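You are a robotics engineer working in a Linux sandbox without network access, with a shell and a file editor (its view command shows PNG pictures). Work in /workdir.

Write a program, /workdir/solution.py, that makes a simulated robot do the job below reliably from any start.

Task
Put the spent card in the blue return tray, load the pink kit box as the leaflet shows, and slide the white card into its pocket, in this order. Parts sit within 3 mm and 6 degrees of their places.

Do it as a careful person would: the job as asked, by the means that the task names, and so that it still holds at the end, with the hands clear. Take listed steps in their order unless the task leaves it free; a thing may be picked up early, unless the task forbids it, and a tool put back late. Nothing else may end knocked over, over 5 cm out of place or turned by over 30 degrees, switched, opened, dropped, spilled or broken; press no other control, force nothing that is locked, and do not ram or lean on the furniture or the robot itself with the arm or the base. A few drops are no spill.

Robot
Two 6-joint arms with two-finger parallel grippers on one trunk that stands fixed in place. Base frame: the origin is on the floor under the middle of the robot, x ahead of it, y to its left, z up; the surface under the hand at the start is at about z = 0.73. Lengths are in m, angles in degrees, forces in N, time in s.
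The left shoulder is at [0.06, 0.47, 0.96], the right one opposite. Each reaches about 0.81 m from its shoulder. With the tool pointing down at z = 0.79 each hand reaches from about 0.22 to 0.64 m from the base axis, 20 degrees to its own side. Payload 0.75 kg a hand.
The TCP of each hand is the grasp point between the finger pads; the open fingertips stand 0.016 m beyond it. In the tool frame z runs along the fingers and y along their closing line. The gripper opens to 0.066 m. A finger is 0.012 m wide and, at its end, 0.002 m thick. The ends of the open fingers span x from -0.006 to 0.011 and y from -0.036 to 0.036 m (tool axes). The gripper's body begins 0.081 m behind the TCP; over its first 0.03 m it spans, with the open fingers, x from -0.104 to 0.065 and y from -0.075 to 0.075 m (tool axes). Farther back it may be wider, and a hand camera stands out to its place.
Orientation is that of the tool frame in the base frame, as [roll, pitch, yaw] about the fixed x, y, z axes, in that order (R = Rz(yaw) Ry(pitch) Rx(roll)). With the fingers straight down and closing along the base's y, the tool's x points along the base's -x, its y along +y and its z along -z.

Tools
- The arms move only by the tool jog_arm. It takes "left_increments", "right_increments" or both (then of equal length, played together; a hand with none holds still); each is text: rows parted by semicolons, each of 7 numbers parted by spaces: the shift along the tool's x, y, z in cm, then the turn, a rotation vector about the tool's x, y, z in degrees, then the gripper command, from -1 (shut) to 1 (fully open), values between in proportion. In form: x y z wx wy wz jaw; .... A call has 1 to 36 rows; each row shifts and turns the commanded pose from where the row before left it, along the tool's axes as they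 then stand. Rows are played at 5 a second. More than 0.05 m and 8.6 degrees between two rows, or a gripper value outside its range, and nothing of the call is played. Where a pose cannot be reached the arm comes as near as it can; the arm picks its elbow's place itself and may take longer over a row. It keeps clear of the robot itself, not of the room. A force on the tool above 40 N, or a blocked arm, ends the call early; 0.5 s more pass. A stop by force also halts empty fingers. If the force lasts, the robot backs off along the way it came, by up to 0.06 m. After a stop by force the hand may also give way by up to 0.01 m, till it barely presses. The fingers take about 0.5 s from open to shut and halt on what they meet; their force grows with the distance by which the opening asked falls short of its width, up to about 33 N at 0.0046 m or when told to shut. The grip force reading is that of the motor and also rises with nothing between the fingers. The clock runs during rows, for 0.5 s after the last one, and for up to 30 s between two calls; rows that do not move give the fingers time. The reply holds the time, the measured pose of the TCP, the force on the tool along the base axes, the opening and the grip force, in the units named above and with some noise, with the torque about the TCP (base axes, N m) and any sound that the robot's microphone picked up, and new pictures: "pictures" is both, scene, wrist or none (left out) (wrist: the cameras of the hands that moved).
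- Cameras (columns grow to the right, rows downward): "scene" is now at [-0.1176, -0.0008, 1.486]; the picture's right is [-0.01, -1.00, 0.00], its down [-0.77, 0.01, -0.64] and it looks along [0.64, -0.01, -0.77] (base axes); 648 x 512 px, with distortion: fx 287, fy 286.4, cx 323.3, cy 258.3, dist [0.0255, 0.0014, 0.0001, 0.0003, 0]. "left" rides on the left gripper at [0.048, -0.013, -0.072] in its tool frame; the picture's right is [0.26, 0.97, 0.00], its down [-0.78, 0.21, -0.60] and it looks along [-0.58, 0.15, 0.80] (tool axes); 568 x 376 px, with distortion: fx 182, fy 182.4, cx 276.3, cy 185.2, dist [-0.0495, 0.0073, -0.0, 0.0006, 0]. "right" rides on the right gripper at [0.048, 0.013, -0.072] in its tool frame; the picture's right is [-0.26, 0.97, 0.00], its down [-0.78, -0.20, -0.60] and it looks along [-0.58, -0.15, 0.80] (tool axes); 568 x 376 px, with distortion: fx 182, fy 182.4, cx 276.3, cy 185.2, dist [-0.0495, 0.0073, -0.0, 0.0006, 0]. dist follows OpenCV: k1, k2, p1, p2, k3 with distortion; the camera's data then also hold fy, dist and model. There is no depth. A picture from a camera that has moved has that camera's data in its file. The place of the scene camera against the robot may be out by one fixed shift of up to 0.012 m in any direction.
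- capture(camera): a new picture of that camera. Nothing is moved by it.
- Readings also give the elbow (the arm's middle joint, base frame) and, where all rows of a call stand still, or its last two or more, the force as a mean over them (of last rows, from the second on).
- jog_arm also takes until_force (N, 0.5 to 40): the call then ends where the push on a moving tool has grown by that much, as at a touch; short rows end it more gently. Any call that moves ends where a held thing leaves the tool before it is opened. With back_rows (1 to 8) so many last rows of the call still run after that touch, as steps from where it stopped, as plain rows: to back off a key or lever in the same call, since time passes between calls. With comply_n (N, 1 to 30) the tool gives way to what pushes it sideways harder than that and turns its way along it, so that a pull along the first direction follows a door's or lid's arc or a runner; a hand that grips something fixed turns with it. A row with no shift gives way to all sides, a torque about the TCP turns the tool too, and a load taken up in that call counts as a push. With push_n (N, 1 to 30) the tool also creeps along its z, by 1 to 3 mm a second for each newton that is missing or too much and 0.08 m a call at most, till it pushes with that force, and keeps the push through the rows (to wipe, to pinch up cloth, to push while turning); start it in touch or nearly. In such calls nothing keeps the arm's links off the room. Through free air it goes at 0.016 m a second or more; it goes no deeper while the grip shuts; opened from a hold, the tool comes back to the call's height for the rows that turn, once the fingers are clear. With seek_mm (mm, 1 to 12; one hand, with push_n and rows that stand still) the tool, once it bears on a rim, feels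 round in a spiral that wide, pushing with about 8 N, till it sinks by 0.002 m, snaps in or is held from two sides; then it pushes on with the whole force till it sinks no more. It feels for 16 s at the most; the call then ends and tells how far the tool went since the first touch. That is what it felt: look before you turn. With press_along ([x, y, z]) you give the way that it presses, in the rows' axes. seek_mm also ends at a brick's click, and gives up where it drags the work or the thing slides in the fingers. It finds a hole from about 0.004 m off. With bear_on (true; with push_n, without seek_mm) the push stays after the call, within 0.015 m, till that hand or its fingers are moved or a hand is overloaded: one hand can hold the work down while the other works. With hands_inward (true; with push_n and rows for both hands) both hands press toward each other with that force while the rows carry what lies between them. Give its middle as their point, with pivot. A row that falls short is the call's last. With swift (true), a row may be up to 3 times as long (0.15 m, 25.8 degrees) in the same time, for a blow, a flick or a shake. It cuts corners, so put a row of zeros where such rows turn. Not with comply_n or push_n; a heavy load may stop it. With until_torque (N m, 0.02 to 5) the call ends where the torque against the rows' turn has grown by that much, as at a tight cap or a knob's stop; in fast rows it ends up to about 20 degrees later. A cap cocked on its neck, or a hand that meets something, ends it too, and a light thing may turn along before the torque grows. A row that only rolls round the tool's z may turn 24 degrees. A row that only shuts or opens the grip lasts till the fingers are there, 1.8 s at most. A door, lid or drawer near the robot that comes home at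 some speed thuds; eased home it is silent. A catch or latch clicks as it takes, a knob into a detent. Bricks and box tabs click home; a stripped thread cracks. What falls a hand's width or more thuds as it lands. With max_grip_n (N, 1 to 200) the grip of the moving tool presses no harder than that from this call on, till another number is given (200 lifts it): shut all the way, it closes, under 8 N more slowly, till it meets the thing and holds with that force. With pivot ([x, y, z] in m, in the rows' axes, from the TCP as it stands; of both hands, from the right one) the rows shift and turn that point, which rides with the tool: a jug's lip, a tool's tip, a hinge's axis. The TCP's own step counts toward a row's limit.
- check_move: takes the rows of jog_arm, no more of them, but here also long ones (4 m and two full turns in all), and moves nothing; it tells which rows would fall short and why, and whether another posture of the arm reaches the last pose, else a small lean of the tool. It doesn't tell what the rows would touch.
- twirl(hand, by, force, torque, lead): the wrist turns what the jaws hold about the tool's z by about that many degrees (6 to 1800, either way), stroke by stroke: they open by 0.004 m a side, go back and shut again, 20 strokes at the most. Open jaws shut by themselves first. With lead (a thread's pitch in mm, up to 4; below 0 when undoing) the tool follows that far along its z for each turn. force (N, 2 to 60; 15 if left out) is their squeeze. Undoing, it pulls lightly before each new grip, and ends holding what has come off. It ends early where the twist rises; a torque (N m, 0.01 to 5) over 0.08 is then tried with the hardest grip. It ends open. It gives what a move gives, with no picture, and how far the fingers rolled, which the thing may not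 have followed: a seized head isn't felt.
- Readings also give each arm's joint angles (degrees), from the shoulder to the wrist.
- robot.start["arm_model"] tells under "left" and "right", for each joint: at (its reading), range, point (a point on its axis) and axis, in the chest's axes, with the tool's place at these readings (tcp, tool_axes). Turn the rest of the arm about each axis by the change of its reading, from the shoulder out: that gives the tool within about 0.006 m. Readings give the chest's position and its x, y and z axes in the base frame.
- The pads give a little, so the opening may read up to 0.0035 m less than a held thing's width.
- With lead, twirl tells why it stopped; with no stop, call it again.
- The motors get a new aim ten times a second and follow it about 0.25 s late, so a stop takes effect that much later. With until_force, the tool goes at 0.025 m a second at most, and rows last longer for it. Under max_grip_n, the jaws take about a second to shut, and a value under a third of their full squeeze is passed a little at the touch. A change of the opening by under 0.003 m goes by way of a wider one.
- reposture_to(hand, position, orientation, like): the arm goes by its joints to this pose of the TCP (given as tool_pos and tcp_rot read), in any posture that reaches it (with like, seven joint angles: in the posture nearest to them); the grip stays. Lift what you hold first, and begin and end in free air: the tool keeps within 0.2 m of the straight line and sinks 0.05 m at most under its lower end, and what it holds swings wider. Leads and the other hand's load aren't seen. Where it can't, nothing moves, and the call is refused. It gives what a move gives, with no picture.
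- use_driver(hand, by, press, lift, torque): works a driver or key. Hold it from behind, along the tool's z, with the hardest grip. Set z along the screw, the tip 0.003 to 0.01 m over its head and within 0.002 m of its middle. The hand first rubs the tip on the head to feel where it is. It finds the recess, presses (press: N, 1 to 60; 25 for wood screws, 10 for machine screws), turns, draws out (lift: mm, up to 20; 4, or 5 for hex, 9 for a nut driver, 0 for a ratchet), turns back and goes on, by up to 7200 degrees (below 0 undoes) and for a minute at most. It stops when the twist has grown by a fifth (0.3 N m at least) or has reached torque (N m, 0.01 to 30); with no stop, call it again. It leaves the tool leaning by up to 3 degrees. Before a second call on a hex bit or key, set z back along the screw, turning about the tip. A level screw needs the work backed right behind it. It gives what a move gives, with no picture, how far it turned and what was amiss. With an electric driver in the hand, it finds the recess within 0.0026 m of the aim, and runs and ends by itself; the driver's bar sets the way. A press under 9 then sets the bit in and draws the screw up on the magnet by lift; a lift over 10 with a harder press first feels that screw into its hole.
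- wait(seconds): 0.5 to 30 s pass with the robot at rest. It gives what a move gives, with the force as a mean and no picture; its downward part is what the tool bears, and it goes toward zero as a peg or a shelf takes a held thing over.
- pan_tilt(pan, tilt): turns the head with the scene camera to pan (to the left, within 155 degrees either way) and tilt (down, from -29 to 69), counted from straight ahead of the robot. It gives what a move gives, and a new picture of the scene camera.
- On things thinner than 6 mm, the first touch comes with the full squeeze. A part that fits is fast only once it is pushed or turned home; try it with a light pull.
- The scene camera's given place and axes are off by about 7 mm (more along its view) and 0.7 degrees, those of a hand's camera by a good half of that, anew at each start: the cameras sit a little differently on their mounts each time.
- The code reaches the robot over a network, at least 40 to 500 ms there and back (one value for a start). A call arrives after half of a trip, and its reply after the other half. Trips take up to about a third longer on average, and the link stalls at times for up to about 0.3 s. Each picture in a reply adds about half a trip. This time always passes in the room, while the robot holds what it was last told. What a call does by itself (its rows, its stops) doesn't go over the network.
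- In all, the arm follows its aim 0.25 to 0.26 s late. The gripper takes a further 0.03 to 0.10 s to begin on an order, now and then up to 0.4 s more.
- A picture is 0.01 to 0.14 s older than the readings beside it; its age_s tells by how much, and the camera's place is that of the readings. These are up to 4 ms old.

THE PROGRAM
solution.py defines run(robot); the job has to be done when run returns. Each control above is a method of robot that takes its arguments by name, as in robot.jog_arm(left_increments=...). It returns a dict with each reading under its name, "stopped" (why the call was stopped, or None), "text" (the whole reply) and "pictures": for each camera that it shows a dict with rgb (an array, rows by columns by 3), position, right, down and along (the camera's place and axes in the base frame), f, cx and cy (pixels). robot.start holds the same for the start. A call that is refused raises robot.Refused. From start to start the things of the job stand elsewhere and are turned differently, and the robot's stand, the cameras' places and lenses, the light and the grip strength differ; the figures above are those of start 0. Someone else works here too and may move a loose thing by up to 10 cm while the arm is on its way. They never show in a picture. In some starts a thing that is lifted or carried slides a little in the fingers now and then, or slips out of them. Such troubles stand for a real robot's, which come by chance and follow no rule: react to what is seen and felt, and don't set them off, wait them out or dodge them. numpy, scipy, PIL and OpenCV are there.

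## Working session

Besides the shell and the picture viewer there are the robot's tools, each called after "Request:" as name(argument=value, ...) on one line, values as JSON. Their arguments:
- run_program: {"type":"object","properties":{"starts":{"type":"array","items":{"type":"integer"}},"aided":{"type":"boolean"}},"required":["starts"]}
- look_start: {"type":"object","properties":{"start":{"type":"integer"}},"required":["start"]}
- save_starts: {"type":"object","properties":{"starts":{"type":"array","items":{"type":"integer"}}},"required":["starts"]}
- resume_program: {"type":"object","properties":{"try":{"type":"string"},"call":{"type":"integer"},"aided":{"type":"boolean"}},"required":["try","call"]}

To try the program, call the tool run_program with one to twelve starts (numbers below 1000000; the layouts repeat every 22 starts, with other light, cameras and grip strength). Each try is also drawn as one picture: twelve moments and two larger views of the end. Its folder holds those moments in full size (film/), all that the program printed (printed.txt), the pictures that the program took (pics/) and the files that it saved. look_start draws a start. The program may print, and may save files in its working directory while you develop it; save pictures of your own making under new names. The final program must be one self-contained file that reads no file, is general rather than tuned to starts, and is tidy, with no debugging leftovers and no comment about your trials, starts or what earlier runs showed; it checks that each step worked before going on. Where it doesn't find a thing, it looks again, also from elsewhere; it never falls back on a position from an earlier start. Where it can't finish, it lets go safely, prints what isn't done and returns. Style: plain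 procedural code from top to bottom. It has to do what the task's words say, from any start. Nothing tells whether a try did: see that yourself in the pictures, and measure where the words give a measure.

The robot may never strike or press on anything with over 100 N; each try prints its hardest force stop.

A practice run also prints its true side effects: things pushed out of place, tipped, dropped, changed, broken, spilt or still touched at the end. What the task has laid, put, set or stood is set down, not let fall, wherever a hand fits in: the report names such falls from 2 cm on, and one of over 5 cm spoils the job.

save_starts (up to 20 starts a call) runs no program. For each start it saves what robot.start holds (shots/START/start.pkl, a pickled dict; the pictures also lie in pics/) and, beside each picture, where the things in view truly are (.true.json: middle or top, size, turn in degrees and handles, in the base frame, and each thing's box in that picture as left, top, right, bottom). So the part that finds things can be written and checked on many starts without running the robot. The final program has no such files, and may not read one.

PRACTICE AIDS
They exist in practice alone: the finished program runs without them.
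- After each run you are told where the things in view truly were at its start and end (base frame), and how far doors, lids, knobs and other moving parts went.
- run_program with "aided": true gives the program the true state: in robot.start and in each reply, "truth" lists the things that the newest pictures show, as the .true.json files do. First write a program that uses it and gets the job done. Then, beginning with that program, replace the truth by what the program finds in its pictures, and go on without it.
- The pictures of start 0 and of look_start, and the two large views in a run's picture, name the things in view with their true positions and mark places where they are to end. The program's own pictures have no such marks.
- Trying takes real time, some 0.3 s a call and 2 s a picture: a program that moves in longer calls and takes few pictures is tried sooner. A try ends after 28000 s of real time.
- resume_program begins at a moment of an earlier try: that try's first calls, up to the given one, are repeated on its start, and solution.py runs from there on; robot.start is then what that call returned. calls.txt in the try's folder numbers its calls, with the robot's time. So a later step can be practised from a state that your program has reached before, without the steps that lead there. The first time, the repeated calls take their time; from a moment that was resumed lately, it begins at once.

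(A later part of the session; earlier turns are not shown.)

```bash
cd /workdir && cat src/10_base.py src/30_motion.py
```

```text
"""Swap the card of the kit box and load the box as its leaflet shows.

Places are 4 x 4 poses in the box's frame: the origin is on the table under the middle of the box,
x points away from the robot, y to the left, z up. Both arms are calibrated against the box with
their own cameras, and every later picture of the box refines that.
"""
import itertools
import math

import cv2
import numpy as np
from scipy.ndimage import gaussian_filter1d
from scipy.sparse.csgraph import dijkstra

DEG = np.pi / 180
SAME = np.eye(4)
HANDS = ("right", "left")
SIDE = {"left": 1, "right": -1}
OTHER = {"left": "right", "right": "left"}

# The arms.
UPPER_ARM = np.array([0.05955, 0, 0.3])
FOREARM, HAND, REACH = 0.3, 0.1997, 0.603
JOINT_LOW = np.array([-130, -80, 12, -168, 8, -170]) * DEG
JOINT_HIGH = np.array([130, 69.5, 165, 168, 122, 170]) * DEG
OPEN = 0.066
PAD = np.array([0.003, 0, 0.008])

# The box.
RIM, FOAM, SLOT_FLOOR = 0.187, 0.1056, 0.074
POCKET = (-0.152, 0, 0.14)
OUTER, RIM_INNER, INNER = (0.1486, 0.198), (0.1364, 0.182), (0.1328, 0.173)
SLOTS = (0.055, -0.055)
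NESTS = {"pin": [(0.07, 0.11), (0, 0.11), (-0.07, 0.11)],
         "stopper": [(0.07, 0), (0, 0), (-0.07, 0)],
         "bump stop": [(0.04, -0.11), (-0.04, -0.11)]}
NEST_FLOOR = {"pin": 0.094, "stopper": 0.097, "bump stop": 0.094}
NEST_RADIUS = {"pin": 0.0158, "stopper": 0.0149, "bump stop": 0.0209}

world = {}
arms = {}
things = []
DICE = np.random.default_rng(0)


class Trouble(Exception):
    """A step did not work."""


# ---------------------------------------------------------------- poses and kinematics

def turn(axis, degrees):
    i, j = {"x": (1, 2), "y": (2, 0), "z": (0, 1)}[axis]
    out = SAME.copy()
    out[i, i] = out[j, j] = math.cos(degrees * DEG)
    out[j, i] = math.sin(degrees * DEG)
    out[i, j] = -out[j, i]
    return out


def shift(x, y, z):
    out = SAME.copy()
    out[:3, 3] = x, y, z
    return out


def twist(v):
    """The pose of a shift and a rotation vector."""
    out = shift(*v[:3])
    out[:3, :3] = cv2.Rodrigues(np.array(v[3:], float))[0]
    return out


def untwist(pose):
    return np.r_[pose[:3, 3], cv2.Rodrigues(np.ascontiguousarray(pose[:3, :3]))[0].ravel()]


def inverse(pose):
    out = SAME.copy()
    out[:3, :3] = pose[:3, :3].T
    out[:3, 3] = -pose[:3, :3].T @ pose[:3, 3]
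    return out


def apply(pose, points):
    return np.asarray(points, float) @ pose[:3, :3].T + pose[:3, 3]


def unit(v):
    return v / (np.linalg.norm(v, axis=-1, keepdims=True) + 1e-12)


def yaw_of(pose):
    return np.arctan2(pose[1, 0], pose[0, 0]) / DEG


def lean_of(pose):
    return np.arccos(np.clip(pose[2, 2], -1, 1)) / DEG


def pointing(heading, tilt):
    """The tool pointing down, then tilted forward along the heading."""
    return turn("z", heading) @ turn("y", 180 - tilt)


def blend(a, b, share):
    out = a @ twist(np.r_[0, 0, 0, untwist(inverse(a) @ b)[3:] * share])
    out[:3, 3] = a[:3, 3] + share * (b[:3, 3] - a[:3, 3])
    return out


def chain(hand, q, root=SAME):
    """The tool's pose and the frames of the six joints at the angles q."""
    a = np.asarray(q) / DEG
    waist = root @ shift(*arms[hand]["shoulder"]) @ turn("z", a[0])
    upper = waist @ turn("y", a[1])
    elbow = upper @ shift(*UPPER_ARM) @ turn("y", a[2] - 90)
    fore = elbow @ shift(FOREARM, 0, 0) @ turn("x", a[3])
    wrist = fore @ turn("y", a[4])
    roll = wrist @ turn("x", a[5])
    return roll @ shift(HAND, 0, 0) @ turn("y", 90), (waist, upper, elbow, fore, wrist, roll)


def joint_twists(frames, about):
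    """How each joint shifts the point `about` and turns it, as columns."""
    axes = np.array([f[:3, k] for f, k in zip(frames, (2, 1, 1, 0, 1, 0))])
    return np.vstack([np.cross(axes, about - np.array([f[:3, 3] for f in frames])).T, axes.T])


def solve_joints(hand, poses):
    """The joint angles of tool poses in the robot's frame; not numbers beyond the arm's reach."""
    x, y, z = np.moveaxis(poses[..., :3, 3] - HAND * poses[..., :3, 2] - arms[hand]["shoulder"], -1, 0)
    upper, crook = np.linalg.norm(UPPER_ARM), np.arctan2(UPPER_ARM[0], UPPER_ARM[2])
    cos_bend = (x * x + y * y + z * z - upper ** 2 - FOREARM ** 2) / (2 * upper * FOREARM)
    bend, waist = np.arccos(np.where(np.abs(cos_bend) <= 1, cos_bend, np.nan)), np.arctan2(y, x)
    lift = np.arctan2(np.hypot(x, y), z) - crook - np.arctan2(FOREARM * np.sin(bend), upper + FOREARM * cos_bend)
    ahead, aside, up = np.moveaxis(poses[..., :3, :3], (-2, -1), (0, 1))
    ahead, aside = ahead * np.cos(waist) + aside * np.sin(waist), aside * np.cos(waist) - ahead * np.sin(waist)
    c, s = np.cos(lift + bend + crook), np.sin(lift + bend + crook)
    ahead, up = ahead * s + up * c, up * s - ahead * c
    return np.stack([waist, lift, bend + crook, np.arctan2(aside[2], -up[2]), np.arccos(np.clip(ahead[2], -1, 1)),
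                     np.arctan2(ahead[1], -ahead[0])], -1)


def root_of(hand):
    return shift(*arms[hand]["cal"][:3]) @ world["base"]


def joint_errors(hand, q):
    cal = arms[hand]["cal"]
    return cal[3:9] + cal[9:15] * np.sin(q) + cal[15:21] * np.cos(q)


def true_chain(hand, q):
    return chain(hand, q + joint_errors(hand, q), root_of(hand))


def tool_of(hand):
    return true_chain(hand, arms[hand]["q"])[0]


def mount_of(hand):
    return twist(arms[hand]["cal"][21:]) @ arms[hand]["mount"]


def postures(hand, poses):
    """The joint readings at which the tool truly is at these poses, and whether they are within the joints' ranges."""
    true = solve_joints(hand, inverse(root_of(hand)) @ poses)
    q = true - joint_errors(hand, true - joint_errors(hand, true))
    return q, ((q > JOINT_LOW) & (q < JOINT_HIGH)).all(-1)


def joints_for(hand, pose):
    q, reached = postures(hand, pose)
    return q if reached else None


def within_reach(hand, pose, reach=REACH):
    """The pose, drawn in toward the shoulder if the arm is too short for it."""
    w = pose[:3, 3] - HAND * pose[:3, 2] - apply(root_of(hand), arms[hand]["shoulder"])
    excess = np.hypot(w[0], w[1]) - np.sqrt(max(reach ** 2 - w[2] ** 2, 0))
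    return shift(*(-max(excess, 0) * unit(w[:2])), 0) @ pose


def heading_to(hand, point):
    w = np.asarray(point[:2]) - apply(root_of(hand), arms[hand]["shoulder"])[:2]
    return np.arctan2(w[1], w[0]) / DEG


# ---------------------------------------------------------------- readings

def read_pose(reply, hand):
    roll, pitch, yaw = reply[hand + "_tcp_rot"]
    return shift(*reply[hand + "_tool_pos"]) @ turn("z", yaw) @ turn("y", pitch) @ turn("x", roll)


def note(reply):
    """Keep a reply's readings. The tool's position is read finer than the joints, so it refines them."""
    for hand in HANDS:
        if hand + "_joint angles" not in reply:
            continue
        q = np.array(reply[hand + "_joint angles"])[[0, 1, 3, 4, 5, 6]] * DEG
        q[[0, 3, 5]] *= -SIDE[hand]
        tool, frames = chain(hand, q)
        jac = joint_twists(frames, tool[:3, 3])[:3]
        miss = np.array(reply[hand + "_tool_pos"]) - tool[:3, 3]
        arms[hand]["q"] = q + jac.T @ np.linalg.solve(jac @ jac.T + 0.03 * np.eye(3), miss)
        arms[hand]["width"] = reply[hand + "_grip_width"]
    return reply


def camera_pose(picture):
    u, _, v = np.linalg.svd(np.column_stack([picture["right"], picture["down"], picture["along"]]))
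    out = shift(*picture["position"])
    out[:3, :3] = u @ v
    return out


def begin(robot):
    start = robot.start
    world.clear()
    world.update(robot=robot, base=np.eye(4), unseen=0.105, setbacks=0)
    things.clear()
    for hand in HANDS:
        pose = read_pose(start, hand)
        picture = robot.capture(camera=hand)["pictures"][hand]
        arms[hand] = dict(shoulder=np.array([0.06, 0.47 * SIDE[hand], 0.96]), command=pose, jaw=1.0,
                          mount=inverse(pose) @ camera_pose(picture), cal=np.zeros(27), sights=[], held=None,
                          lag=np.array([[-0.1, -0.2, -0.6, -0.15, 0.3, -0.15], [0.1, 2.1, -0.1, 0.15, 0.55, 0.15]]) * DEG)
    note(start)


# ---------------------------------------------------------------- things and clearance

# A thing's own frame is at the middle of its foot. Plates are long in x and thin in y.
SIZES = {"pin": (0.03, 0.03, 0.05), "stopper": (0.031, 0.027, 0.034), "bump stop": (0.04, 0.04, 0.046),
         "divider": (0.262, 0.003, 0.096), "spent card": (0.21, 0.001, 0.074), "white card": (0.21, 0.001, 0.074),
         "tray": (0.235, 0.11, 0.045), "stand": (0.17, 0.15, 0.03)}
# The parts are stacks of round pieces: radius, foot, top. A stopper's first piece is a hexagon.
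PIECES = {"pin": [(0.015, 0, 0.007), (0.01, 0.007, 0.05)], "stopper": [(0.0135, 0, 0.012), (0.0118, 0.012, 0.034)],
          "bump stop": [(0.02, 0, 0.03), (0.004, 0.03, 0.046)]}


def size_of(thing):
    return np.array(SIZES[thing["kind"]])


def pose_of(thing):
    return tool_of(thing["hand"]) @ thing["pose"] if thing["at"] == "hand" else thing["pose"]


def middle_of(thing):
    return apply(pose_of(thing), size_of(thing) * (0, 0, 0.5))


def count_of(kind):
    return sum(thing["kind"] == kind for thing in things)


def add(kind, pose):
    things.append(dict(kind=kind, pose=pose, at="rest"))
    return things[-1]


def lose(thing):
    """Strike a thing that is no longer where it was, and note where to begin the search for it."""
    world["lost at"] = middle_of(thing)
    things[:] = [t for t in things if t is not thing]
    for arm in arms.values():
        if arm["held"] is thing:
            arm["held"] = None


def corners(size):
    return np.array(list(itertools.product((-0.5, 0.5), (-0.5, 0.5), (0, 1)))) * size


def skin(low, high, step=0.012):
    """Points all over the faces of a block."""
    grid = np.array(list(itertools.product(*[np.linspace(a, b, int(np.ceil((b - a) / step)) + 1) for a, b in zip(low, high)])))
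    return grid[(np.isclose(grid, low) | np.isclose(grid, high)).any(1)]


def block(low, high, pose=SAME):
    low, high = np.array(low, float), np.array(high, float)
    return inverse(pose @ shift(*(low + high) / 2)), (high - low) / 2


BODY_BLOCKS = [((-0.02, -0.074, -0.1), (0.02, 0.074, -0.08)), ((-0.03, -0.035, -0.1), (0.032, 0.035, -0.085)),
               ((-0.04, -0.02, -0.135), (0.015, 0.02, -0.1)), ((-0.11, -0.022, -0.137), (-0.04, 0.022, -0.096))]
BODY = np.vstack([skin(*b) for b in BODY_BLOCKS])
WRIST = skin((-0.025, -0.033, -0.035), (0.07, 0.033, 0.035), 0.02)
FORE = np.vstack([skin((-0.11, -0.033, -0.035), (0, 0.033, 0.03), 0.025), skin((-0.3, -0.02, -0.02), (-0.11, 0.02, 0.02), 0.04)])
UPPER = skin((-0.04, -0.05, 0), (0.09, 0.05, 0.34), 1)
LENS = skin((-0.009, -0.009, -0.018), (0.009, 0.009, 0), 0.009)
FINGER = np.array([(x, y, z) for z in np.r_[0.016:-0.076:-0.0065] for x in
                   np.linspace(np.interp(-z, (-0.016, 0.055, 0.076), (-0.002, -0.027, -0.02)),
                               np.interp(-z, (-0.016, 0.035, 0.05, 0.062, 0.076), (0.009, 0.018, 0.03, 0.023, 0.02)), 3)
                   for y in (np.interp(-z, (-0.016, 0.06), (0, 0.006)), np.interp(-z, (-0.016, 0.035), (0.002, 0.0235)))])


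def stacked(blocks):
    return np.array([b[0] for b in blocks]), np.array([b[1] for b in blocks])


def box_walls():
    return [block(*b, half) for half in (np.eye(4), turn("z", 180)) for b in (
        ((INNER[0], -OUTER[1], 0), (OUTER[0], OUTER[1], RIM)), ((-OUTER[0], RIM_INNER[1], 0), (OUTER[0], OUTER[1], RIM)),
        ((-OUTER[0], INNER[1], 0), (OUTER[0], OUTER[1], RIM - 0.012)))]


def fixtures():
    """The table with what may stand on it unseen, the box on its track, the leaflet and the robot's own plate."""
    return box_walls() + [
        block((-1, -2, -1), (1, 2, world["unseen"])), block((-0.195, -0.215, 0), (0.2, 0.215, 0.042)),
        block((-0.17, -0.205, 0), (0.17, 0.205, 0.07)), block((-0.14, -0.19, 0), (0.14, 0.19, FOAM)),
        block((-0.16, -0.114, 0.133), (-0.148, 0.114, 0.182)), block((0.19, -0.23, 0), (0.5, 0.23, 0.6)),
        block((-1, -1, 0), (0.17, 1, 0.86), world["base"])]


def blocks_of(thing, pose):
    x, y, z = size_of(thing) * (0.5, 0.5, 1)
    if thing["kind"] == "tray":
        return [block(*b, pose @ half) for half in (np.eye(4), turn("z", 180))
                for b in (((x - 0.006, -y, 0), (x, y, z)), ((-x, y - 0.006, 0), (x, y, z)))]
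    if thing["kind"] in NESTS:
        return [block((-0.9 * r, -0.9 * r, low), (0.9 * r, 0.9 * r, high), pose) for r, low, high in PIECES[thing["kind"]]]
    return [block((-x, -y, 0), (x, y, z), pose)]


def arm_blocks(hand):
    tool, frames = true_chain(hand, arms[hand]["q"])
    return [block(*b, tool) for b in BODY_BLOCKS] + [
        block((-0.03, -0.057, -0.08), (0.065, 0.057, 0.016), tool), block(WRIST.min(0), WRIST.max(0), frames[4]),
        block(FORE.min(0), FORE.max(0), frames[3])]


def obstacles(hand, but=()):
    """All that an arm and what it holds must keep clear of; with no hand named, all but the arms."""
    blocks = fixtures() + (arm_blocks(OTHER[hand]) if hand else [])
    for thing in things:
        if not (hand and thing is arms[hand]["held"]) and not any(thing is t for t in but):
            blocks += blocks_of(thing, pose_of(thing))
    return stacked(blocks)


def distance(points, blocks, most=0.06):
    """The least distance between points and blocks, up to a limit; below zero where they overlap."""
    frames, halves = blocks
    points = np.ascontiguousarray(points.T)
    low, high = points.min(1), points.max(1)
    away = np.abs(frames[:, :3, :3] @ (low + high) / 2 + frames[:, :3, 3]) - halves
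    near = (away - np.abs(frames[:, :3, :3]) @ (high - low) / 2).max(1) < most
    if not near.any():
        return most
    gap = np.abs(frames[near, :3, :3] @ points + frames[near, :3, 3:]) - halves[near, :, None]
    deepest = gap.max(1).min()
    return deepest if deepest < 0 else min(np.sqrt(np.square(np.maximum(gap, 0)).sum(1).min()), most)


def clearance(hand, q, width, blocks, load=None, nimble=1, least=0.06):
    """How near the arm comes to the blocks at these joint readings, if nearer than least.

    load are points that ride with the tool; the fingers' distance counts nimble times.
    """
    if q is None:
        return -1.0
    tool, frames = true_chain(hand, q)
    finger = FINGER + [0, width / 2, 0]
    groups = [apply(tool, np.vstack([finger, finger * [1, -1, 1]])),
              apply(tool, np.vstack([BODY, apply(mount_of(hand), LENS)])),
              np.vstack([apply(frames[4], WRIST), apply(frames[3], FORE)])]
    for points, factor in zip(groups + ([] if load is None else [apply(tool, load)]), (nimble, 1, 1, 1)):
        least = min(least, distance(points, blocks, least / factor) * factor)
        if least < 0:
            break
    return least


def load_of(hand):
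    held = arms[hand]["held"]
    if held is None:
        return None
    x, y, z = size_of(held) * (0.5, 0.5, 1)
    return apply(held["pose"], skin((-x, -y, 0), (x, y, z)))


# ---------------------------------------------------------------- moving

def play(hand, commands, rest=0):
    """Send the arm through these joint commands."""
    arm, rows = arms[hand], []
    pose = arm["command"]
    for q in commands:
        goal = chain(hand, q)[0]
        step = untwist(inverse(pose) @ goal)
        count = int(max(np.linalg.norm(step[:3]) / 0.045, np.linalg.norm(step[3:]) / (8 * DEG))) + 1
        for k in range(count):
            after = blend(pose, goal, 1 / (count - k))
            rows.append(untwist(inverse(pose) @ after) * np.repeat([100, 1 / DEG], 3))
            pose = after
    rows += [np.zeros(6)] * rest
    for k in range(0, len(rows), 36):
        text = "; ".join(" ".join(f"{v:.5f}" for v in (*row, arm["jaw"])) for row in rows[k:k + 36])
        reply = note(world["robot"].jog_arm(**{hand + "_increments": text}))
        if reply["stopped"]:
            for each in HANDS:
                arms[each]["command"] = read_pose(reply, each)
                if "left the tool" in reply["stopped"] and f"({each} hand)" in reply["stopped"] and arms[each]["held"]:
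                    lose(arms[each]["held"])
            raise Trouble(f"the {hand} arm stopped: {reply['stopped']}")
    arm["command"] = pose


def commanded(hand):
    q = solve_joints(hand, arms[hand]["command"])
    return arms[hand]["q"] if np.isnan(q).any() else q


def lag_scale(q):
    """The shoulder's friction grows with the arm's reach."""
    reach = UPPER_ARM[0] * np.cos(q[1]) + UPPER_ARM[2] * np.sin(q[1]) + FOREARM * np.sin(q[1] + q[2])
    return np.array([1, max(reach / 0.5, 0.4), 1, 1, 1, 1])


def follow(hand, path, rest=0, free=True):
    """Go through these joint readings. Friction makes each joint trail its command, so the command leads by as much.

    A move through free air also tells how far the joints trail.
    """
    arm = arms[hand]
    command, last, commands, way = commanded(hand), arm["q"], [], np.zeros(6)
    lag = arm["lag"] + np.array([0, 0.4 * DEG, 0, 0, 0, 0]) * (arm["held"] is not None and "card" not in arm["held"]["kind"])
    for q in path:
        moving = np.abs(q - last) > 0.07 * DEG
        way = np.where(moving, np.sign(q - last), way)
        command = np.where(moving, q - np.where(way > 0, *lag) * lag_scale(q), command)
        command[2] = max(command[2], JOINT_LOW[2] - DEG)
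        last = np.where(moving, q, last)
        commands.append(command)
    play(hand, commands, rest)
    if free:
        surprise = np.clip(arm["q"] - last, -DEG, DEG) * (way != 0) / lag_scale(arm["q"])
        shares = np.full((2, 6), 0.55)
        shares[:, 1] = (0.6, 0) if way[1] > 0 else (0, 0.7)
        arm["lag"] = arm["lag"] + shares * surprise


def straight(hand, start, goal, step):
    """The joint readings along a straight line of the tool, or None if it leaves the arm's range."""
    move = untwist(inverse(start) @ goal)
    count = int(max(np.linalg.norm(move[:3]) / step, np.linalg.norm(move[3:]) / (step * 200 * DEG))) + 1
    path = [joints_for(hand, within_reach(hand, blend(start, goal, (k + 1) / count), REACH + 0.002)) for k in range(count)]
    return None if any(q is None for q in path) else path


def glide(hand, goal, step=0.008, rest=1, free=True):
    """Move the tool along a straight line, by so much a row."""
    path = straight(hand, tool_of(hand), goal, step)
    if path is None:
        raise Trouble(f"the {hand} arm does not reach")
    follow(hand, path, rest, free)


def settle(hand, goal, tolerance=0.001, point=PAD, tries=4):
    """Correct the pose till these points of the tool are within the tolerance of where they should be."""
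    for attempt in range(tries + 1):
        miss = (apply(tool_of(hand), point) - apply(goal, point)) * [1, 1, 0.3]
        #DBG dbg('    settle', miss.ravel() * 1e3)
        if np.linalg.norm(miss, axis=-1).max() < tolerance:
            return True
        if attempt < tries:
            glide(hand, goal, rest=int(np.abs(miss).max() > 0.003))
    return False


def rise(hand, height):
    """Lift the tool straight up."""
    goal = shift(0, 0, height) @ tool_of(hand)
    for _ in range(3):
        if goal[2, 3] - tool_of(hand)[2, 3] > 0.3 * height:
            glide(hand, goal, free=False)
            goal = shift(0, 0, 0.15 * height) @ goal


def span(a, b):
    """Roughly how far the hand's parts move between two postures."""
    return np.linalg.norm((b - a) * (0.65, 0.65, 0.5, 0.2, 0.22, 0.16), axis=-1)


def sweep(a, b, step=0.04):
    count = int(span(a, b) / step) + 1
    return [a + (b - a) * (k + 1) / count for k in range(count)]


def ways_out(hand, pose):
    """Postures a little way back and up from a pose."""
    found = []
    for back, up in itertools.product((0, 0.03, 0.07), (0, 0.015, 0.04, 0.08, 0.13, 0.2)):
        q = joints_for(hand, within_reach(hand, shift(0, 0, up) @ pose @ shift(0, 0, -back), REACH - 0.002))
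        if q is not None and q[4] > 14 * DEG and back + up:
            found.append(q)
    return found


def route(hand, end, blocks, margin):
    """The shortest way to a posture through a roadmap, with this margin wherever the two ends leave room for it."""
    arm = arms[hand]
    load, width = load_of(hand), max(arm["width"], (arm["jaw"] + 1) / 2 * OPEN)
    ends = np.array([arm["q"], end])
    room = np.array([clearance(hand, q, width, blocks, load) for q in ends])

    def spare(q):
        gap = clearance(hand, q, width, blocks, load)
        return gap if gap >= min(margin, *(room * 0.7 - 0.001 - 0.3 * np.maximum(-room, 0) + 0.1 * span(ends, q))) else None

    def walk(a, b):
        if any(spare(a + (b - a) * share) is None for share in (0.5, 0.25, 0.75)):
            return None
        share, path, length = 0, [a], span(a, b) + 1e-9
        while share < 1:
            gap = spare(path[-1])
            if gap is None:
                return None
            share = min(share + np.clip(min(gap, 0.015 + span(ends, path[-1]).min() / 2), 0.01, 0.045) / length, 1)
            path.append(a + (b - a) * share)
        return path[1:]

    shares = DICE.random((70, 1)) + DICE.normal(size=(70, 6)) * 0.25
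    aloft = ends[0] + np.clip(shares, 0, 1) * (ends[1] - ends[0]) + DICE.normal(size=(70, 6)) * 10 * DEG
    aloft[:, 1] -= DICE.random(70) * 55 * DEG
    aloft[:, 2] += DICE.random(70) * 35 * DEG
    nodes = ways_out(hand, tool_of(hand)) + ways_out(hand, true_chain(hand, end)[0]) + list(np.clip(aloft, JOINT_LOW + 10 * DEG, JOINT_HIGH - 5 * DEG))
    nodes = np.array(list(ends) + [q for q in nodes if spare(q) is not None])
    cost, legs = span(nodes[:, None], nodes) + 0.01, {}
    for _ in range(600):
        after = dijkstra(cost, indices=1, return_predecessors=True)[1]
        if after[0] < 0:
            break
        a, path = 0, []
        while a != 1:
            b = after[a]
            if (a, b) not in legs:
                legs[a, b] = walk(nodes[a], nodes[b])
            if legs[a, b] is None:
                cost[a, b] = cost[b, a] = np.inf
                break
            a, path = b, path + legs[a, b]
        else:
            return path
    return None


def travel(hand, goal, but=()):
    """Go to a pose by a way that keeps well clear of everything."""
    end = joints_for(hand, goal)
    if end is None:
        raise Trouble(f"the {hand} arm does not reach")
    for margin in (0.028, 0.018, 0.01):
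        path = route(hand, end, obstacles(hand, but), margin)
        if path is not None:
            return follow(hand, path, rest=2)
    raise Trouble(f"the {hand} arm finds no clear way")


def grip(hand, width, rest=4):
    """Open or shut the fingers to this width."""
    arms[hand]["jaw"] = float(np.clip(2 * width / OPEN - 1, -1, 1))
    play(hand, [], rest)


def home_pose(hand):
    return world["base"] @ shift(0.33, 0.5 * SIDE[hand], 1.08) @ pointing(0, 0)


def go_home(hand):
    if np.linalg.norm(tool_of(hand)[:3, 3] - home_pose(hand)[:3, 3]) > 0.03:
        travel(hand, home_pose(hand))


def get_ready():
    """Clear the head's view, find the box, and calibrate both arms on it."""
    for hand in HANDS:
        follow(hand, sweep(arms[hand]["q"], joints_for(hand, home_pose(hand))), rest=1)
    find_box()
    for hand in HANDS:
        s, seen, fingers = SIDE[hand], 0, 0
        for x, y, z, swing, tilt, roll in ((-0.1, 0.08, 0.29, 0, 0, 0), (-0.12, 0.12, 0.28, 0, -12, 50),
                                           (-0.16, 0.02, 0.28, -35, 22, -25), (-0.05, 0.08, 0.27, 35, 25, 20),
                                           (-0.02, 0.03, 0.26, 0, 40, 0), (-0.1, 0.16, 0.27, 10, 5, -45)):
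            pose = shift(x, s * y, z) @ pointing(heading_to(hand, (x, s * y)) + s * swing, tilt) @ turn("z", s * roll)
            travel(hand, within_reach(hand, pose, 0.59))
            view = hand_view(hand)
            if fingers < 2:
                fingers += sight_fingers(hand, view)
                view["pose"] = tool_of(hand) @ mount_of(hand)
            seen += sight_box(hand, view, rough=seen < 3)
        if seen < 4 or not fingers:
            raise Trouble(f"the {hand} camera does not make out the box")
        arms[hand]["settled"] = True
        calibrate(hand)
        go_home(hand)
```

```bash
cd /workdir && cat src/50_grasps.py src/60_steps.py src/70_run.py
```

```text
# ---------------------------------------------------------------- choosing grasps

# Where each kind is gripped: along it, how high, its width there, and what speaks against that place.
HOLDS = {"pin": [(0, 0.027, 0.02, 0), (0, 0.034, 0.02, 2), (0, 0.042, 0.02, 8)],
         "stopper": [(0, 0.0215, 0.024, 0), (0, 0.027, 0.024, 5)],
         "bump stop": [(0, 0.023, 0.04, 0), (0, 0.041, 0.008, 7)],
         "divider": [(-x, z, 0.003, 40 * x + cost) for x in (0, 0.03, 0.055, 0.075, 0.095, 0.11) for z, cost in ((0.066, 0), (0.08, 5))],
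         "spent card": [(-x, z, 0.001, 25 * x + cost) for x in (0, 0.03, 0.06, 0.08, 0.095) for z, cost in ((0.059, 0), (0.065, 5))]}
HOLDS["white card"] = HOLDS["spent card"]
TILTS = (0, 8, 16, 24, 32, 39, 46, 53, 59, 65, 72, -16, -32)
SIDE_TILTS = (46, 53, 60, 75, 90, 105, 120, 135, 150)
SYMMETRY = {"pin": 10, "bump stop": 10, "stopper": 60, "divider": 180, "spent card": 180, "white card": 180}
LIFTS = {"pin": 0.022, "stopper": 0.022, "bump stop": 0.022, "divider": 0.05, "white card": 0.05, "spent card": 0.06}
LYING = {"pin": 96.6, "stopper": 94, "bump stop": 90}
SPINS = np.array([turn("z", spin) for spin in range(360)])
# Where the hand does not fit in, a thing that has entered its place is let go this much short of the bottom.
SHORT = {"pin": (0, 0.006), "stopper": (0, 0.004), "bump stop": (0, 0.006), "divider": (0, 0.008, 0.016),
         "white card": (0, 0.012), "spent card": (0,)}
NO_GOOD, DETOUR = -100, 8


def grasps_of(kind, fallen):
    """All the ways to hold that kind, each with the thing's pose in the tool's frame. After a setback, others get a turn."""
    spare = 0.042 if fallen and kind not in NESTS else 0.018
    ways = [(shift(x, 0, z) @ pointing(0, tilt) @ shift(*-PAD), width, spare, cost + (tilt / 40) ** 2 + (tilt < 0))
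            for x, z, width, cost in HOLDS[kind] for tilt in TILTS if kind in NESTS or tilt >= 0]
    shallow = shift(*-PAD) @ shift(0, 0, -0.0035)
    if kind in NESTS:
        _, z, width, cost = HOLDS[kind][-1]
        ways += [(shift(0, 0, z) @ pointing(0, tilt) @ shallow, width, 0.018, cost + 6) for tilt in (50, 53, 55, 57, 60)]
    if fallen and kind in NESTS:
        (_, z, width, _), length = HOLDS[kind][0], SIZES[kind][2]
        ways += [(shift(0, 0, z - 0.003 * (tilt > 60)) @ pointing(0, s * tilt) @ shallow, width, 0.012, 2.5)
                 for tilt in SIDE_TILTS for s in (1, -1)]
        ways += [(shift(0, 0, length / 2) @ turn("x", s) @ pointing(0, 0) @ shallow, length, 0.012, 5) for s in (90, -90)]
    grasps, solid = [], stacked(blocks_of(dict(kind=kind), np.eye(4)))
    for hand, (tool, width, spare, cost) in itertools.product(HANDS, ways):
        if distance(apply(tool, np.vstack([BODY, apply(mount_of(hand), LENS)])), solid, 0.01) > 0.003:
            back = next(b for b in np.r_[0.035:0.2:0.005] if distance(apply(tool, FINGER * [1, 0, 1] - [0, 0, b]), solid) > 0.014)
            grasps += [dict(hand=hand, kind=kind, pose=inverse(turn("z", spin) @ tool), width=width, opening=width + spare,
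                            back=back, cost=cost + DICE.random() * world["setbacks"])
                       for spin in (range(0, 60, 10) if kind == "stopper" else (0,))]
    return sorted(grasps, key=lambda grasp: grasp["cost"])


def comfort(q):
    """How well the arm can steer in this posture, and how far it is from its joints' limits: zero at best."""
    a = q.T / DEG
    cramped = np.maximum([(32 - a[2]) / 8, (30 - a[4]) / 7, (a[4] - 100) / 8, (a[1] - 61) / 3], 0)
    return -np.square(cramped).sum(0) - (a[3] / 110) ** 4 - (a[5] / 125) ** 4 - (a[3] / 150) ** 2 - (a[5] / 150) ** 2


def drawn_back(tools, way):
    """Tool poses drawn back by so much, partly along the fingers and partly upward."""
    direction = unit((tools[..., 2, :3] - [0, 0, 1]) * [1, 0, 1])
    out = tools.copy()
    out[..., :3, 3] += way * (tools[..., :3, :3] @ direction[..., None])[..., 0]
    return out


def best_tool(grasp, place, blocks):
    """The merit of the best tool pose that has the thing at the place, and that pose. The ways up and back count too.

    A thing that is already in the hand is given some slack.
    """
    hand, slack = grasp["hand"], grasp.get("at") == "hand"
    if place["at"] == "hand":
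        others_half = block((-1, -0.5, 0), (1, 0.008, 1), shift(0, place["pose"][1, 3], 0) @ turn("z", 90 - 90 * SIDE[hand]))
        blocks = stacked(list(zip(*blocks)) + [others_half])
    tools = place["pose"] @ SPINS[::SYMMETRY[grasp["kind"]]] @ inverse(grasp["pose"])
    q, reached = postures(hand, np.array([tools, shift(0, 0, place["lift"] * (not slack)) @ tools, drawn_back(tools, grasp["back"])]))
    ease = np.where(reached.all(0) & (tools[:, 2, 2] < 0.1), np.minimum(comfort(q[0]), comfort(q[1])), NO_GOOD)
    best, least = (NO_GOOD / 2, None), -0.004 if slack else 0.0025
    for k in np.argsort(-ease):
        if ease[k] <= best[0]:
            break
        gap = 0.012
        for posture in q[:, k]:
            if gap > least:
                gap = clearance(hand, posture, grasp["opening"], blocks, None, 2.5, gap)
        merit = ease[k] - ((0.012 - gap) * 330) ** 2
        if gap > least and merit > best[0]:
            best = merit, tools[k]
    return best if best[1] is not None else (NO_GOOD, None)


def place_of(thing):
    if thing["at"] == "hand":
        return dict(pose=pose_of(thing), lift=0, at="hand", giver=thing["hand"])
    return dict(pose=thing["pose"], lift=LIFTS[thing["kind"]], at=thing["at"])


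def lying(kind, heading):
    return turn("z", heading) @ turn("y", LYING[kind]) @ turn("z", 30)


def resting(kind, attitude, point):
    """The pose of a part in this attitude with its middle over the point and its lowest edge at the point's level."""
    lowest = min(z * attitude[2, 2] - radius * np.sin(lean_of(attitude) * DEG) for radius, *ends in PIECES[kind] for z in ends)
    return shift(*(point - np.r_[attitude[:2, 2] * SIZES[kind][2] / 2, lowest])) @ attitude


def meeting_pose():
    return world["base"] @ shift(0.35, 0, 1.0) @ turn("z", 90)


def spots_for(kind, fallen):
    """Where a thing may change hands or be gripped anew: the air for plates, else free places on the table."""
    if kind not in NESTS:
        return [dict(pose=meeting_pose(), lift=0, at="hand", giver=hand) for hand in HANDS]
    taken = [middle_of(t)[:2] for t in things if t["at"] == "rest"]
    points = [(-0.228, y, 0) for y in (0, 0.06, -0.06, 0.12, -0.12, 0.18, -0.18, -0.26, 0.28)]
    points += [(-0.23, y, 0) for y in (-0.35, -0.43, -0.51)] + [(x, y, 0.003) for x in (-0.065, -0.125) for y in (-0.33, -0.4)]
    points = [np.array(p) for p in points if all(np.linalg.norm(p[:2] - other) > 0.06 for other in taken)]
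    poses = [shift(*p) for p in points]
    if fallen:
        poses += [resting(kind, lying(kind, heading), p) for p in points[:2] + points[-1:] for heading in range(0, 360, 60)]
    return [dict(pose=pose, lift=0.025, at="rest") for pose in poses]


def ends_at(goal):
    """The poses in which a thing may be let go at the goal. At the end of its reach, a hand may lean a part its way."""
    ends = [dict(goal, pose=shift(0, 0, short) @ goal["pose"], lift=goal["lift"] - short, short=short, cost=3 * k)
            for k, short in enumerate(SHORT[goal["kind"]])]
    for hand in HANDS * (goal["kind"] in NESTS):
        heading = turn("z", heading_to(hand, goal["pose"][:3, 3]))
        ends.append(dict(ends[1], pose=ends[1]["pose"] @ heading @ turn("y", -7) @ heading.T, giver=hand, cost=10))
    return ends


def plan(choice, goal, fallen):
    """The first leg of the best way to the goal for one of these things, or None.

    It gives the thing, the grasp, the tool's pose and where the leg ends. For a thing that is best carried on
    as it is held, the grasp is the thing itself and the pose is that at the leg's end.
    """
    kind, held = goal["kind"], choice[0] if choice[0]["at"] == "hand" else None
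    goals = ends_at(goal)
    # Where the hand does not fit over a plate, the closing fingers may lean it over in its slot.
    leans = (0, 13, -13) if fallen and kind not in NESTS and not held else (0,)
    places = [dict(place_of(thing), pose=pose_of(thing) @ turn("x", lean)) for lean in leans for thing in choice]
    choice, places = choice * len(leans), places + goals + spots_for(kind, fallen)
    blocks = [obstacles(None, [thing]) for thing in choice] + [obstacles(None, [held])] * len(places)
    grasps, memo = grasps_of(kind, fallen), {}
    offered = held and np.linalg.norm(pose_of(held)[:3, 3] - meeting_pose()[:3, 3]) < 0.04

    def tool_at(g, p):
        if (g, p) not in memo:
            memo[g, p] = best_tool(grasps[g], places[p], blocks[p])
        return memo[g, p]

    def leg(a, b, least):
        best = least, None, None
        if held and a == 0 and places[b].get("giver", held["hand"]) == held["hand"]:
            merit, tool = best_tool(held, places[b], blocks[b])
            if merit > least:
                best = merit, held, tool
        for g, grasp in enumerate(grasps if a or offered or not held else []):
            if -grasp["cost"] <= best[0]:
                break
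            if (places[a].get("giver") != grasp["hand"] and places[b].get("giver", grasp["hand"]) == grasp["hand"]
                    and tool_at(g, b)[0] - grasp["cost"] > best[0]):
                merit = tool_at(g, a)[0] + tool_at(g, b)[0] - grasp["cost"]
                if merit > best[0]:
                    best = merit, grasp, tool_at(g, a)[1]
        return best

    worth, waiting = np.full(len(places), NO_GOOD * 0.9), list(range(len(choice), len(places)))
    worth[len(choice):][:len(goals)], best = [DETOUR - end["cost"] for end in goals], (NO_GOOD * 0.9, None)
    while waiting:
        b = max(waiting, key=lambda p: worth[p])
        waiting.remove(b)
        for a in range(len(choice)):
            merit, grasp, tool = leg(a, b, best[0] + 0.3 - worth[b] + DETOUR)
            if grasp is not None:
                best = worth[b] - DETOUR + merit, (choice[a], grasp, tool, places[b])
        for a in (p for p in waiting if places[p]["at"] != "goal"):
            merit, grasp, _ = leg(a, b, max(worth[a], best[0] + DETOUR + 1) - worth[b] + DETOUR)
            if grasp is not None:
                worth[a] = worth[b] - DETOUR + merit
                #DBG places[a]['next'] = grasp, places[b]
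    #DBG world['merit'] = best[0]
    return best[1]


# ---------------------------------------------------------------- taking and putting

NUDGES = [(0, 0), (0, 0), (0.0015, 0), (-0.0015, 0), (0, 0.0015), (0, -0.0015)]
CARD_LEAN, CARD_FOOT = 30, 0.038


def feet_of(thing):
    """The points by which a thing's place is judged: the middle of a part's foot, the lower corners of a plate."""
    return np.zeros((1, 3)) if thing["kind"] in NESTS else np.array([[0.5, 0, 0], [-0.5, 0, 0]]) * size_of(thing)


def check_hold(hand, helpers=()):
    """Measure how the thing sits in the fingers. A hand's own camera sees a plate edge on, so the head's helps."""
    thing = arms[hand]["held"]
    cameras = [hand, *helpers] + ["scene"] * (thing["kind"] not in NESTS)
    views, pads = [look(camera) for camera in cameras], inverse(thing["pose"]) @ shift(*PAD)
    for slide in (1, 3):
        if locate(thing, views, spread_of((3.5 * slide, 0.7, 3.5 * slide), (1, 3 * slide, 1.5), pads)):
            return
    raise Trouble(f"the {thing['kind']} does not show in the {hand} hand")


def open_and_withdraw(hand, grasp):
    grip(hand, grasp["opening"])
    glide(hand, within_reach(hand, drawn_back(tool_of(hand), grasp["back"])), free=False)


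def close_in(thing, grasp, tool):
    """Bring the open fingers round a thing, aiming anew after each look. Gives False if it is far from where it was."""
    hand, planned, views = grasp["hand"], pose_of(thing), []
    grip(hand, grasp["opening"], rest=0)
    travel(hand, drawn_back(tool, grasp["back"]))
    for back, mm in [(grasp["back"] - 0.012, 6), (0, 2)] + [(0, 2)] * (thing["at"] == "hand"):
        if thing["at"] == "hand":
            check_hold(thing["hand"], [hand])
        else:
            views.append(look(hand))
            if not locate(thing, views, resting_spread(thing, mm)):
                lose(thing)
                raise Trouble(f"the {thing['kind']} is not where it was")
        moved = untwist(inverse(planned) @ pose_of(thing))
        if back and (np.linalg.norm(moved[:3]) > 0.012 or np.linalg.norm(moved[3:]) > 7 * DEG):
            return False
        goal = drawn_back(pose_of(thing) @ inverse(planned) @ tool, back)
        glide(hand, goal)
    settle(hand, goal, 0.0015)
    return True


def take(thing, grasp, tool):
    """Grip a thing where it rests, or out of the other hand."""
    hand, giver = grasp["hand"], thing["hand"] if thing["at"] == "hand" else None
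    if not giver:
        go_home(OTHER[hand])
    if not close_in(thing, grasp, tool):
        return
    grip(hand, 0)
    least = -1 if "card" in thing["kind"] else max(grasp["width"] - 0.0045, 0.4 * grasp["width"])
    gripped = least < arms[hand]["width"] < grasp["width"] + 0.003
    if gripped and giver:
        check_hold(giver, [hand])
        x, _, z = apply(inverse(pose_of(thing)) @ tool_of(hand), PAD) - size_of(thing) * (0, 0, 0.5)
        gripped = (np.abs([x, z]) < size_of(thing)[[0, 2]] / 2 - 0.003).all()
    if not gripped:
        open_and_withdraw(hand, grasp)
        raise Trouble(f"the {hand} hand missed the {thing['kind']}")
    held, pinched, given = inverse(tool_of(hand)) @ pose_of(thing), apply(inverse(grasp["pose"]), PAD), dict(thing)
    if thing["kind"] not in NESTS:
        held = held @ turn("x", np.arctan(held[1, 2] / held[1, 1]) / DEG)
    thing.update(grasp, at="hand", pose=shift(0, -apply(held, pinched)[1], 0) @ held)
    arms[hand]["held"] = thing
    if giver:
        arms[giver]["held"] = None
        open_and_withdraw(giver, given)
        go_home(giver)
    else:
        thing["origin"] = place_of(given)
        rise(hand, LIFTS[thing["kind"]])
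    check_hold(hand)


def way_in(kind, place):
    """The stages of the last stretch as shifts from where the thing is let go, each with how closely it is to be held."""
    if place["at"] == "rest":
        return [((0, 0, place["lift"]), 0.002), ((0, 0, 0.008), 0.002), ((0, 0, -0.002), 1)]
    if kind in NESTS:
        depth = FOAM - NEST_FLOOR[kind]
        stages, last = [(0, depth + 0.011, 0.002), (0, depth + 0.007, 0.0008)], (0, 0, -0.001)
    elif kind == "divider":
        stages, last = [(0, 0.122, 0.002), (0, 0.11, 0.001), (0, 0.085, None), (0, 0.04, 0.0012), (0, 0.018, None)], (0, 0, 0.001)
    else:
        stages, last = [(-0.006, 0.058, 0.002), (-0.006, 0.05, 0.001), (0.002, 0.041, None), (0.002, 0.028, None)], (0.001, 0, 0)
    return [((x, 0, z - place["short"]), tolerance) for x, z, tolerance in stages if z > place["short"] + 0.004] + [(last, None)]


def lower(hand, goal, stages, helpers):
    """Bring the held thing down stage by stage, measuring at each. Where it catches, go back up and aim anew."""
    thing = arms[hand]["held"]
    feet, k, snags = feet_of(thing), 0, 0
    check_hold(hand, helpers)
    while k < len(stages):
        offset, tolerance = stages[k]
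        pose = shift(*NUDGES[snags], 0) @ shift(*offset) @ goal

        def too_high():
            return (apply(pose_of(thing), feet) - apply(pose, feet))[:, 2].max()

        glide(hand, pose @ inverse(thing["pose"]), 0.004, free=False)
        if too_high() > 0.0025:
            glide(hand, shift(0, 0, -0.001) @ pose @ inverse(thing["pose"]), 0.004, free=False)
        #DBG dbg('  stage', k, (apply(pose_of(thing), feet) - apply(pose, feet)).ravel() * 1e3, _LOG[-1].get(hand + '_contact_force'))
        check_hold(hand, helpers)
        if tolerance:
            settle(hand, pose @ inverse(thing["pose"]), tolerance, apply(thing["pose"], feet))
        elif too_high() > 0.004:
            snags += 1
            #DBG dbg('  SNAG', too_high())
            if snags == len(NUDGES):
                glide(hand, shift(*stages[0][0]) @ goal @ inverse(thing["pose"]), free=False)
                raise Trouble(f"the {thing['kind']} does not go in")
            k = max(j for j in range(k) if stages[j][1]) - 1
        k += 1


def is_seated(thing, goal):
    miss = inverse(goal["pose"]) @ thing["pose"]
    spin = yaw_of(miss) % SYMMETRY[thing["kind"]]
    feet = apply(miss @ turn("z", -round(yaw_of(miss) / 180) * 180), feet_of(thing)) - feet_of(thing)
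    if thing["kind"] == "stopper" and min(spin, 60 - spin) > 4.5:
        return False
    return np.abs(feet[:, 2]).max() < 0.004 and np.abs(feet[:, :2]).max() < 0.006 and lean_of(miss) < 7


def hover(hand, place, tool):
    """Carry the held thing over the place, with some room for it to slide in the fingers if the arm reaches that high."""
    poses = [within_reach(hand, shift(0, 0, place["lift"] + room) @ tool, REACH - 0.001) for room in (0.014, 0.007, 0)]
    travel(hand, next((pose for pose in poses if joints_for(hand, pose) is not None), poses[-1]))


def put(hand, place, tool, goal):
    """Set the held thing down at a place on its way to the goal, let go, and see how it sits."""
    thing, helpers = arms[hand]["held"], []
    kind, end = thing["kind"], tool @ thing["pose"]
    hover(hand, place, tool)
    if kind not in NESTS and look_at(OTHER[hand], (*end[:2, 3], 0.19), 0.26, 0, 45):
        helpers.append(OTHER[hand])
    lower(hand, end, way_in(kind, place), helpers)
    arms[hand]["held"] = None
    thing.update(at="rest", pose=end)
    open_and_withdraw(hand, thing)
    if place["at"] == "goal":
        spin = round(yaw_of(inverse(goal["pose"]) @ end) / SYMMETRY[kind]) * SYMMETRY[kind]
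        thing["pose"], views = goal["pose"] @ turn("z", spin), [look(camera) for camera in [hand, *helpers]]
        if not any(locate(thing, views, spread_of((1.5 * far, 1.5 * far, 2 * far), (1.5 * far, 1.5 * far, 2.5))) for far in (1, 4)):
            lose(thing)
        elif is_seated(thing, goal):
            thing["at"], goal["thing"] = "goal", thing
            return
        raise Trouble(f"the {kind} is not seated")


def tray_place():
    """Where the spent card is set on its edge: along the tray's far side, leaning toward the robot."""
    tray = next(t for t in things if t["kind"] == "tray")["pose"]
    outward = turn("z", heading_to("right", tray[:3, 3]))[:3, 0]
    tray = tray @ turn("z", 0 if tray[:3, 1] @ outward > 0 else 180)
    return dict(pose=tray @ shift(0, CARD_FOOT, 0.003) @ turn("x", CARD_LEAN), lift=0.07, tray=tray)


def lay_card(hand, tool, goal):
    """Set the card's lower edge on the tray's floor and let the card sink down on one finger."""
    card, tray = arms[hand]["held"], next(t for t in things if t["kind"] == "tray")
    hover(hand, goal, tool)
    if not locate(tray, [look(hand)], resting_spread(tray, 6)):
        lose(tray)
        raise Trouble("the tray is not where it was")
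    place = tray_place()
    end = min((place["pose"] @ turn("z", spin) for spin in (0, 180)), key=lambda p: -p[:3, 0] @ pose_of(card)[:3, 0])
    for height in (0.05, 0.008):
        check_hold(hand)
        tool = end @ inverse(card["pose"])
        glide(hand, shift(0, 0, height) @ tool, 0.005)
        settle(hand, shift(0, 0, height) @ tool, 0.0015, apply(card["pose"], feet_of(card)))
    glide(hand, tool, 0.003, free=False)
    card.update(pose=place["tray"] @ shift(0, CARD_FOOT, 0.004) @ turn("x", 90), at="goal")
    arms[hand]["held"] = None
    grip(hand, 0.03)
    tips = apply(inverse(place["tray"]) @ tool, [(PAD[0], y, 0.015) for y in (0.015, -0.015)])
    under = tips[tips[:, 2].argmin()]
    for y, z in ((-0.021, 0.029), (-0.034, 0.039)):
        glide(hand, shift(*place["tray"][:3, :3] @ (0, y - under[1], z - under[2])) @ tool, 0.003, free=False)
        #DBG look(hand)
    rise(hand, 0.06)
    views = look_at(hand, place["tray"][:3, 3], 0.2)
    inside = apply(place["tray"], skin((-0.095, -0.025, 0.005), (0.095, 0.025, 0.005)))
    #DBG dbg('  yellow', share_of(views, "yellow", inside))
    if share_of(views, "yellow", inside) < 0.35:
        lose(card)
        raise Trouble("the spent card does not lie in the tray")
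    goal["thing"] = card


# ---------------------------------------------------------------- the job

def goals_in_order():
    """What goes where, in the leaflet's order; far nests before near ones."""
    goals = [dict(kind="spent card")]
    goals += [dict(kind=kind, pose=shift(x, y, NEST_FLOOR[kind]), lift=FOAM - NEST_FLOOR[kind] + 0.012)
              for kind in NESTS for x, y in NESTS[kind]]
    goals += [dict(kind="divider", pose=shift(0, y, SLOT_FLOOR), lift=0.124) for y in SLOTS[::-1]]
    goals.append(dict(kind="white card", pose=shift(*POCKET) @ turn("y", -3) @ turn("z", 90), lift=0.06))
    return [dict(goal, at="goal", thing=None) for goal in goals]


def find_missing(goal):
    for kind in NESTS:
        while count_of(kind) < len(NESTS[kind]):
            search_part(kind)
            #DBG tell(kind)
    if goal["kind"] == "spent card":
        survey_blue("tray", "right", find_tray)
        goal.update(tray_place())


def advance(goal):
    """Do the next step toward a goal: take a thing, pass it on, or put it down."""
    find_missing(goal)
    kind = goal["kind"]
    choice = [t for t in things if t["kind"] == kind and t["at"] == "hand"]
    choice = choice or [t for t in things if t["kind"] == kind and t["at"] == "rest"]
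    if not choice:
        raise Trouble(f"the {kind} is lost")
    fallen = any(lean_of(pose_of(thing)) > 12 for thing in choice)
    leg = plan(choice, goal, fallen) or (not fallen and plan(choice, goal, True))
    if not leg:
        raise Trouble(f"no hand can bring the {kind} to its place")
    thing, grasp, tool, place = leg
    #DBG dbg('PLAN', kind, fmt(pose_of(thing)), '%.1f' % world['merit'], grasp['hand'], 'carry' if grasp is thing else 'take', apply(inverse(grasp['pose']), PAD) * 1e3, fmt(tool), '->', place['at'], fmt(place['pose']))
    if grasp is not thing:
        take(thing, grasp, tool)
    elif place["at"] == "hand":
        hover(thing["hand"], place, tool)
        check_hold(thing["hand"])
    elif kind == "spent card":
        lay_card(thing["hand"], tool, goal)
    else:
        put(thing["hand"], place, tool, goal)
    #DBG if goal["thing"]: tell(kind)


def take_stock():
    """After a setback, see whether the hands still hold what they held."""
    world["unseen"] = 0
    for hand in HANDS:
        held = arms[hand]["held"]
        if held is not None:
            grip(hand, 0, rest=2)
            try:
                check_hold(hand)
            except Trouble:
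                if arms[hand]["width"] < 0.0008:
                    lose(held)


def achieve(goal):
    world["setbacks"] = 0
    for _ in range(24):
        try:
            advance(goal)
        except Trouble as trouble:
            print(f"Setback: {trouble}.")
            #DBG dbg('SETBACK', _LOG[-1].get('t')); tell(goal["kind"])
            world["setbacks"] += 1
            take_stock()
        if goal["thing"] is not None:
            return
        if world["setbacks"] == 6:
            break
    raise Trouble(f"giving up on the {goal['kind']}")


def run(robot):
    goals = goals_in_order()
    begin(robot)
    add("spent card", shift(*POCKET) @ turn("z", 90))
    get_ready()
    survey_blue("stand", "left", find_stand)
    survey_blue("tray", "right", find_tray)
    survey_parts()
    #DBG [dbg(t['kind'], fmt(t['pose'])) for t in things]
    for goal in goals:
        achieve(goal)
    for hand in HANDS:
        go_home(hand)
    print("Done.")
```

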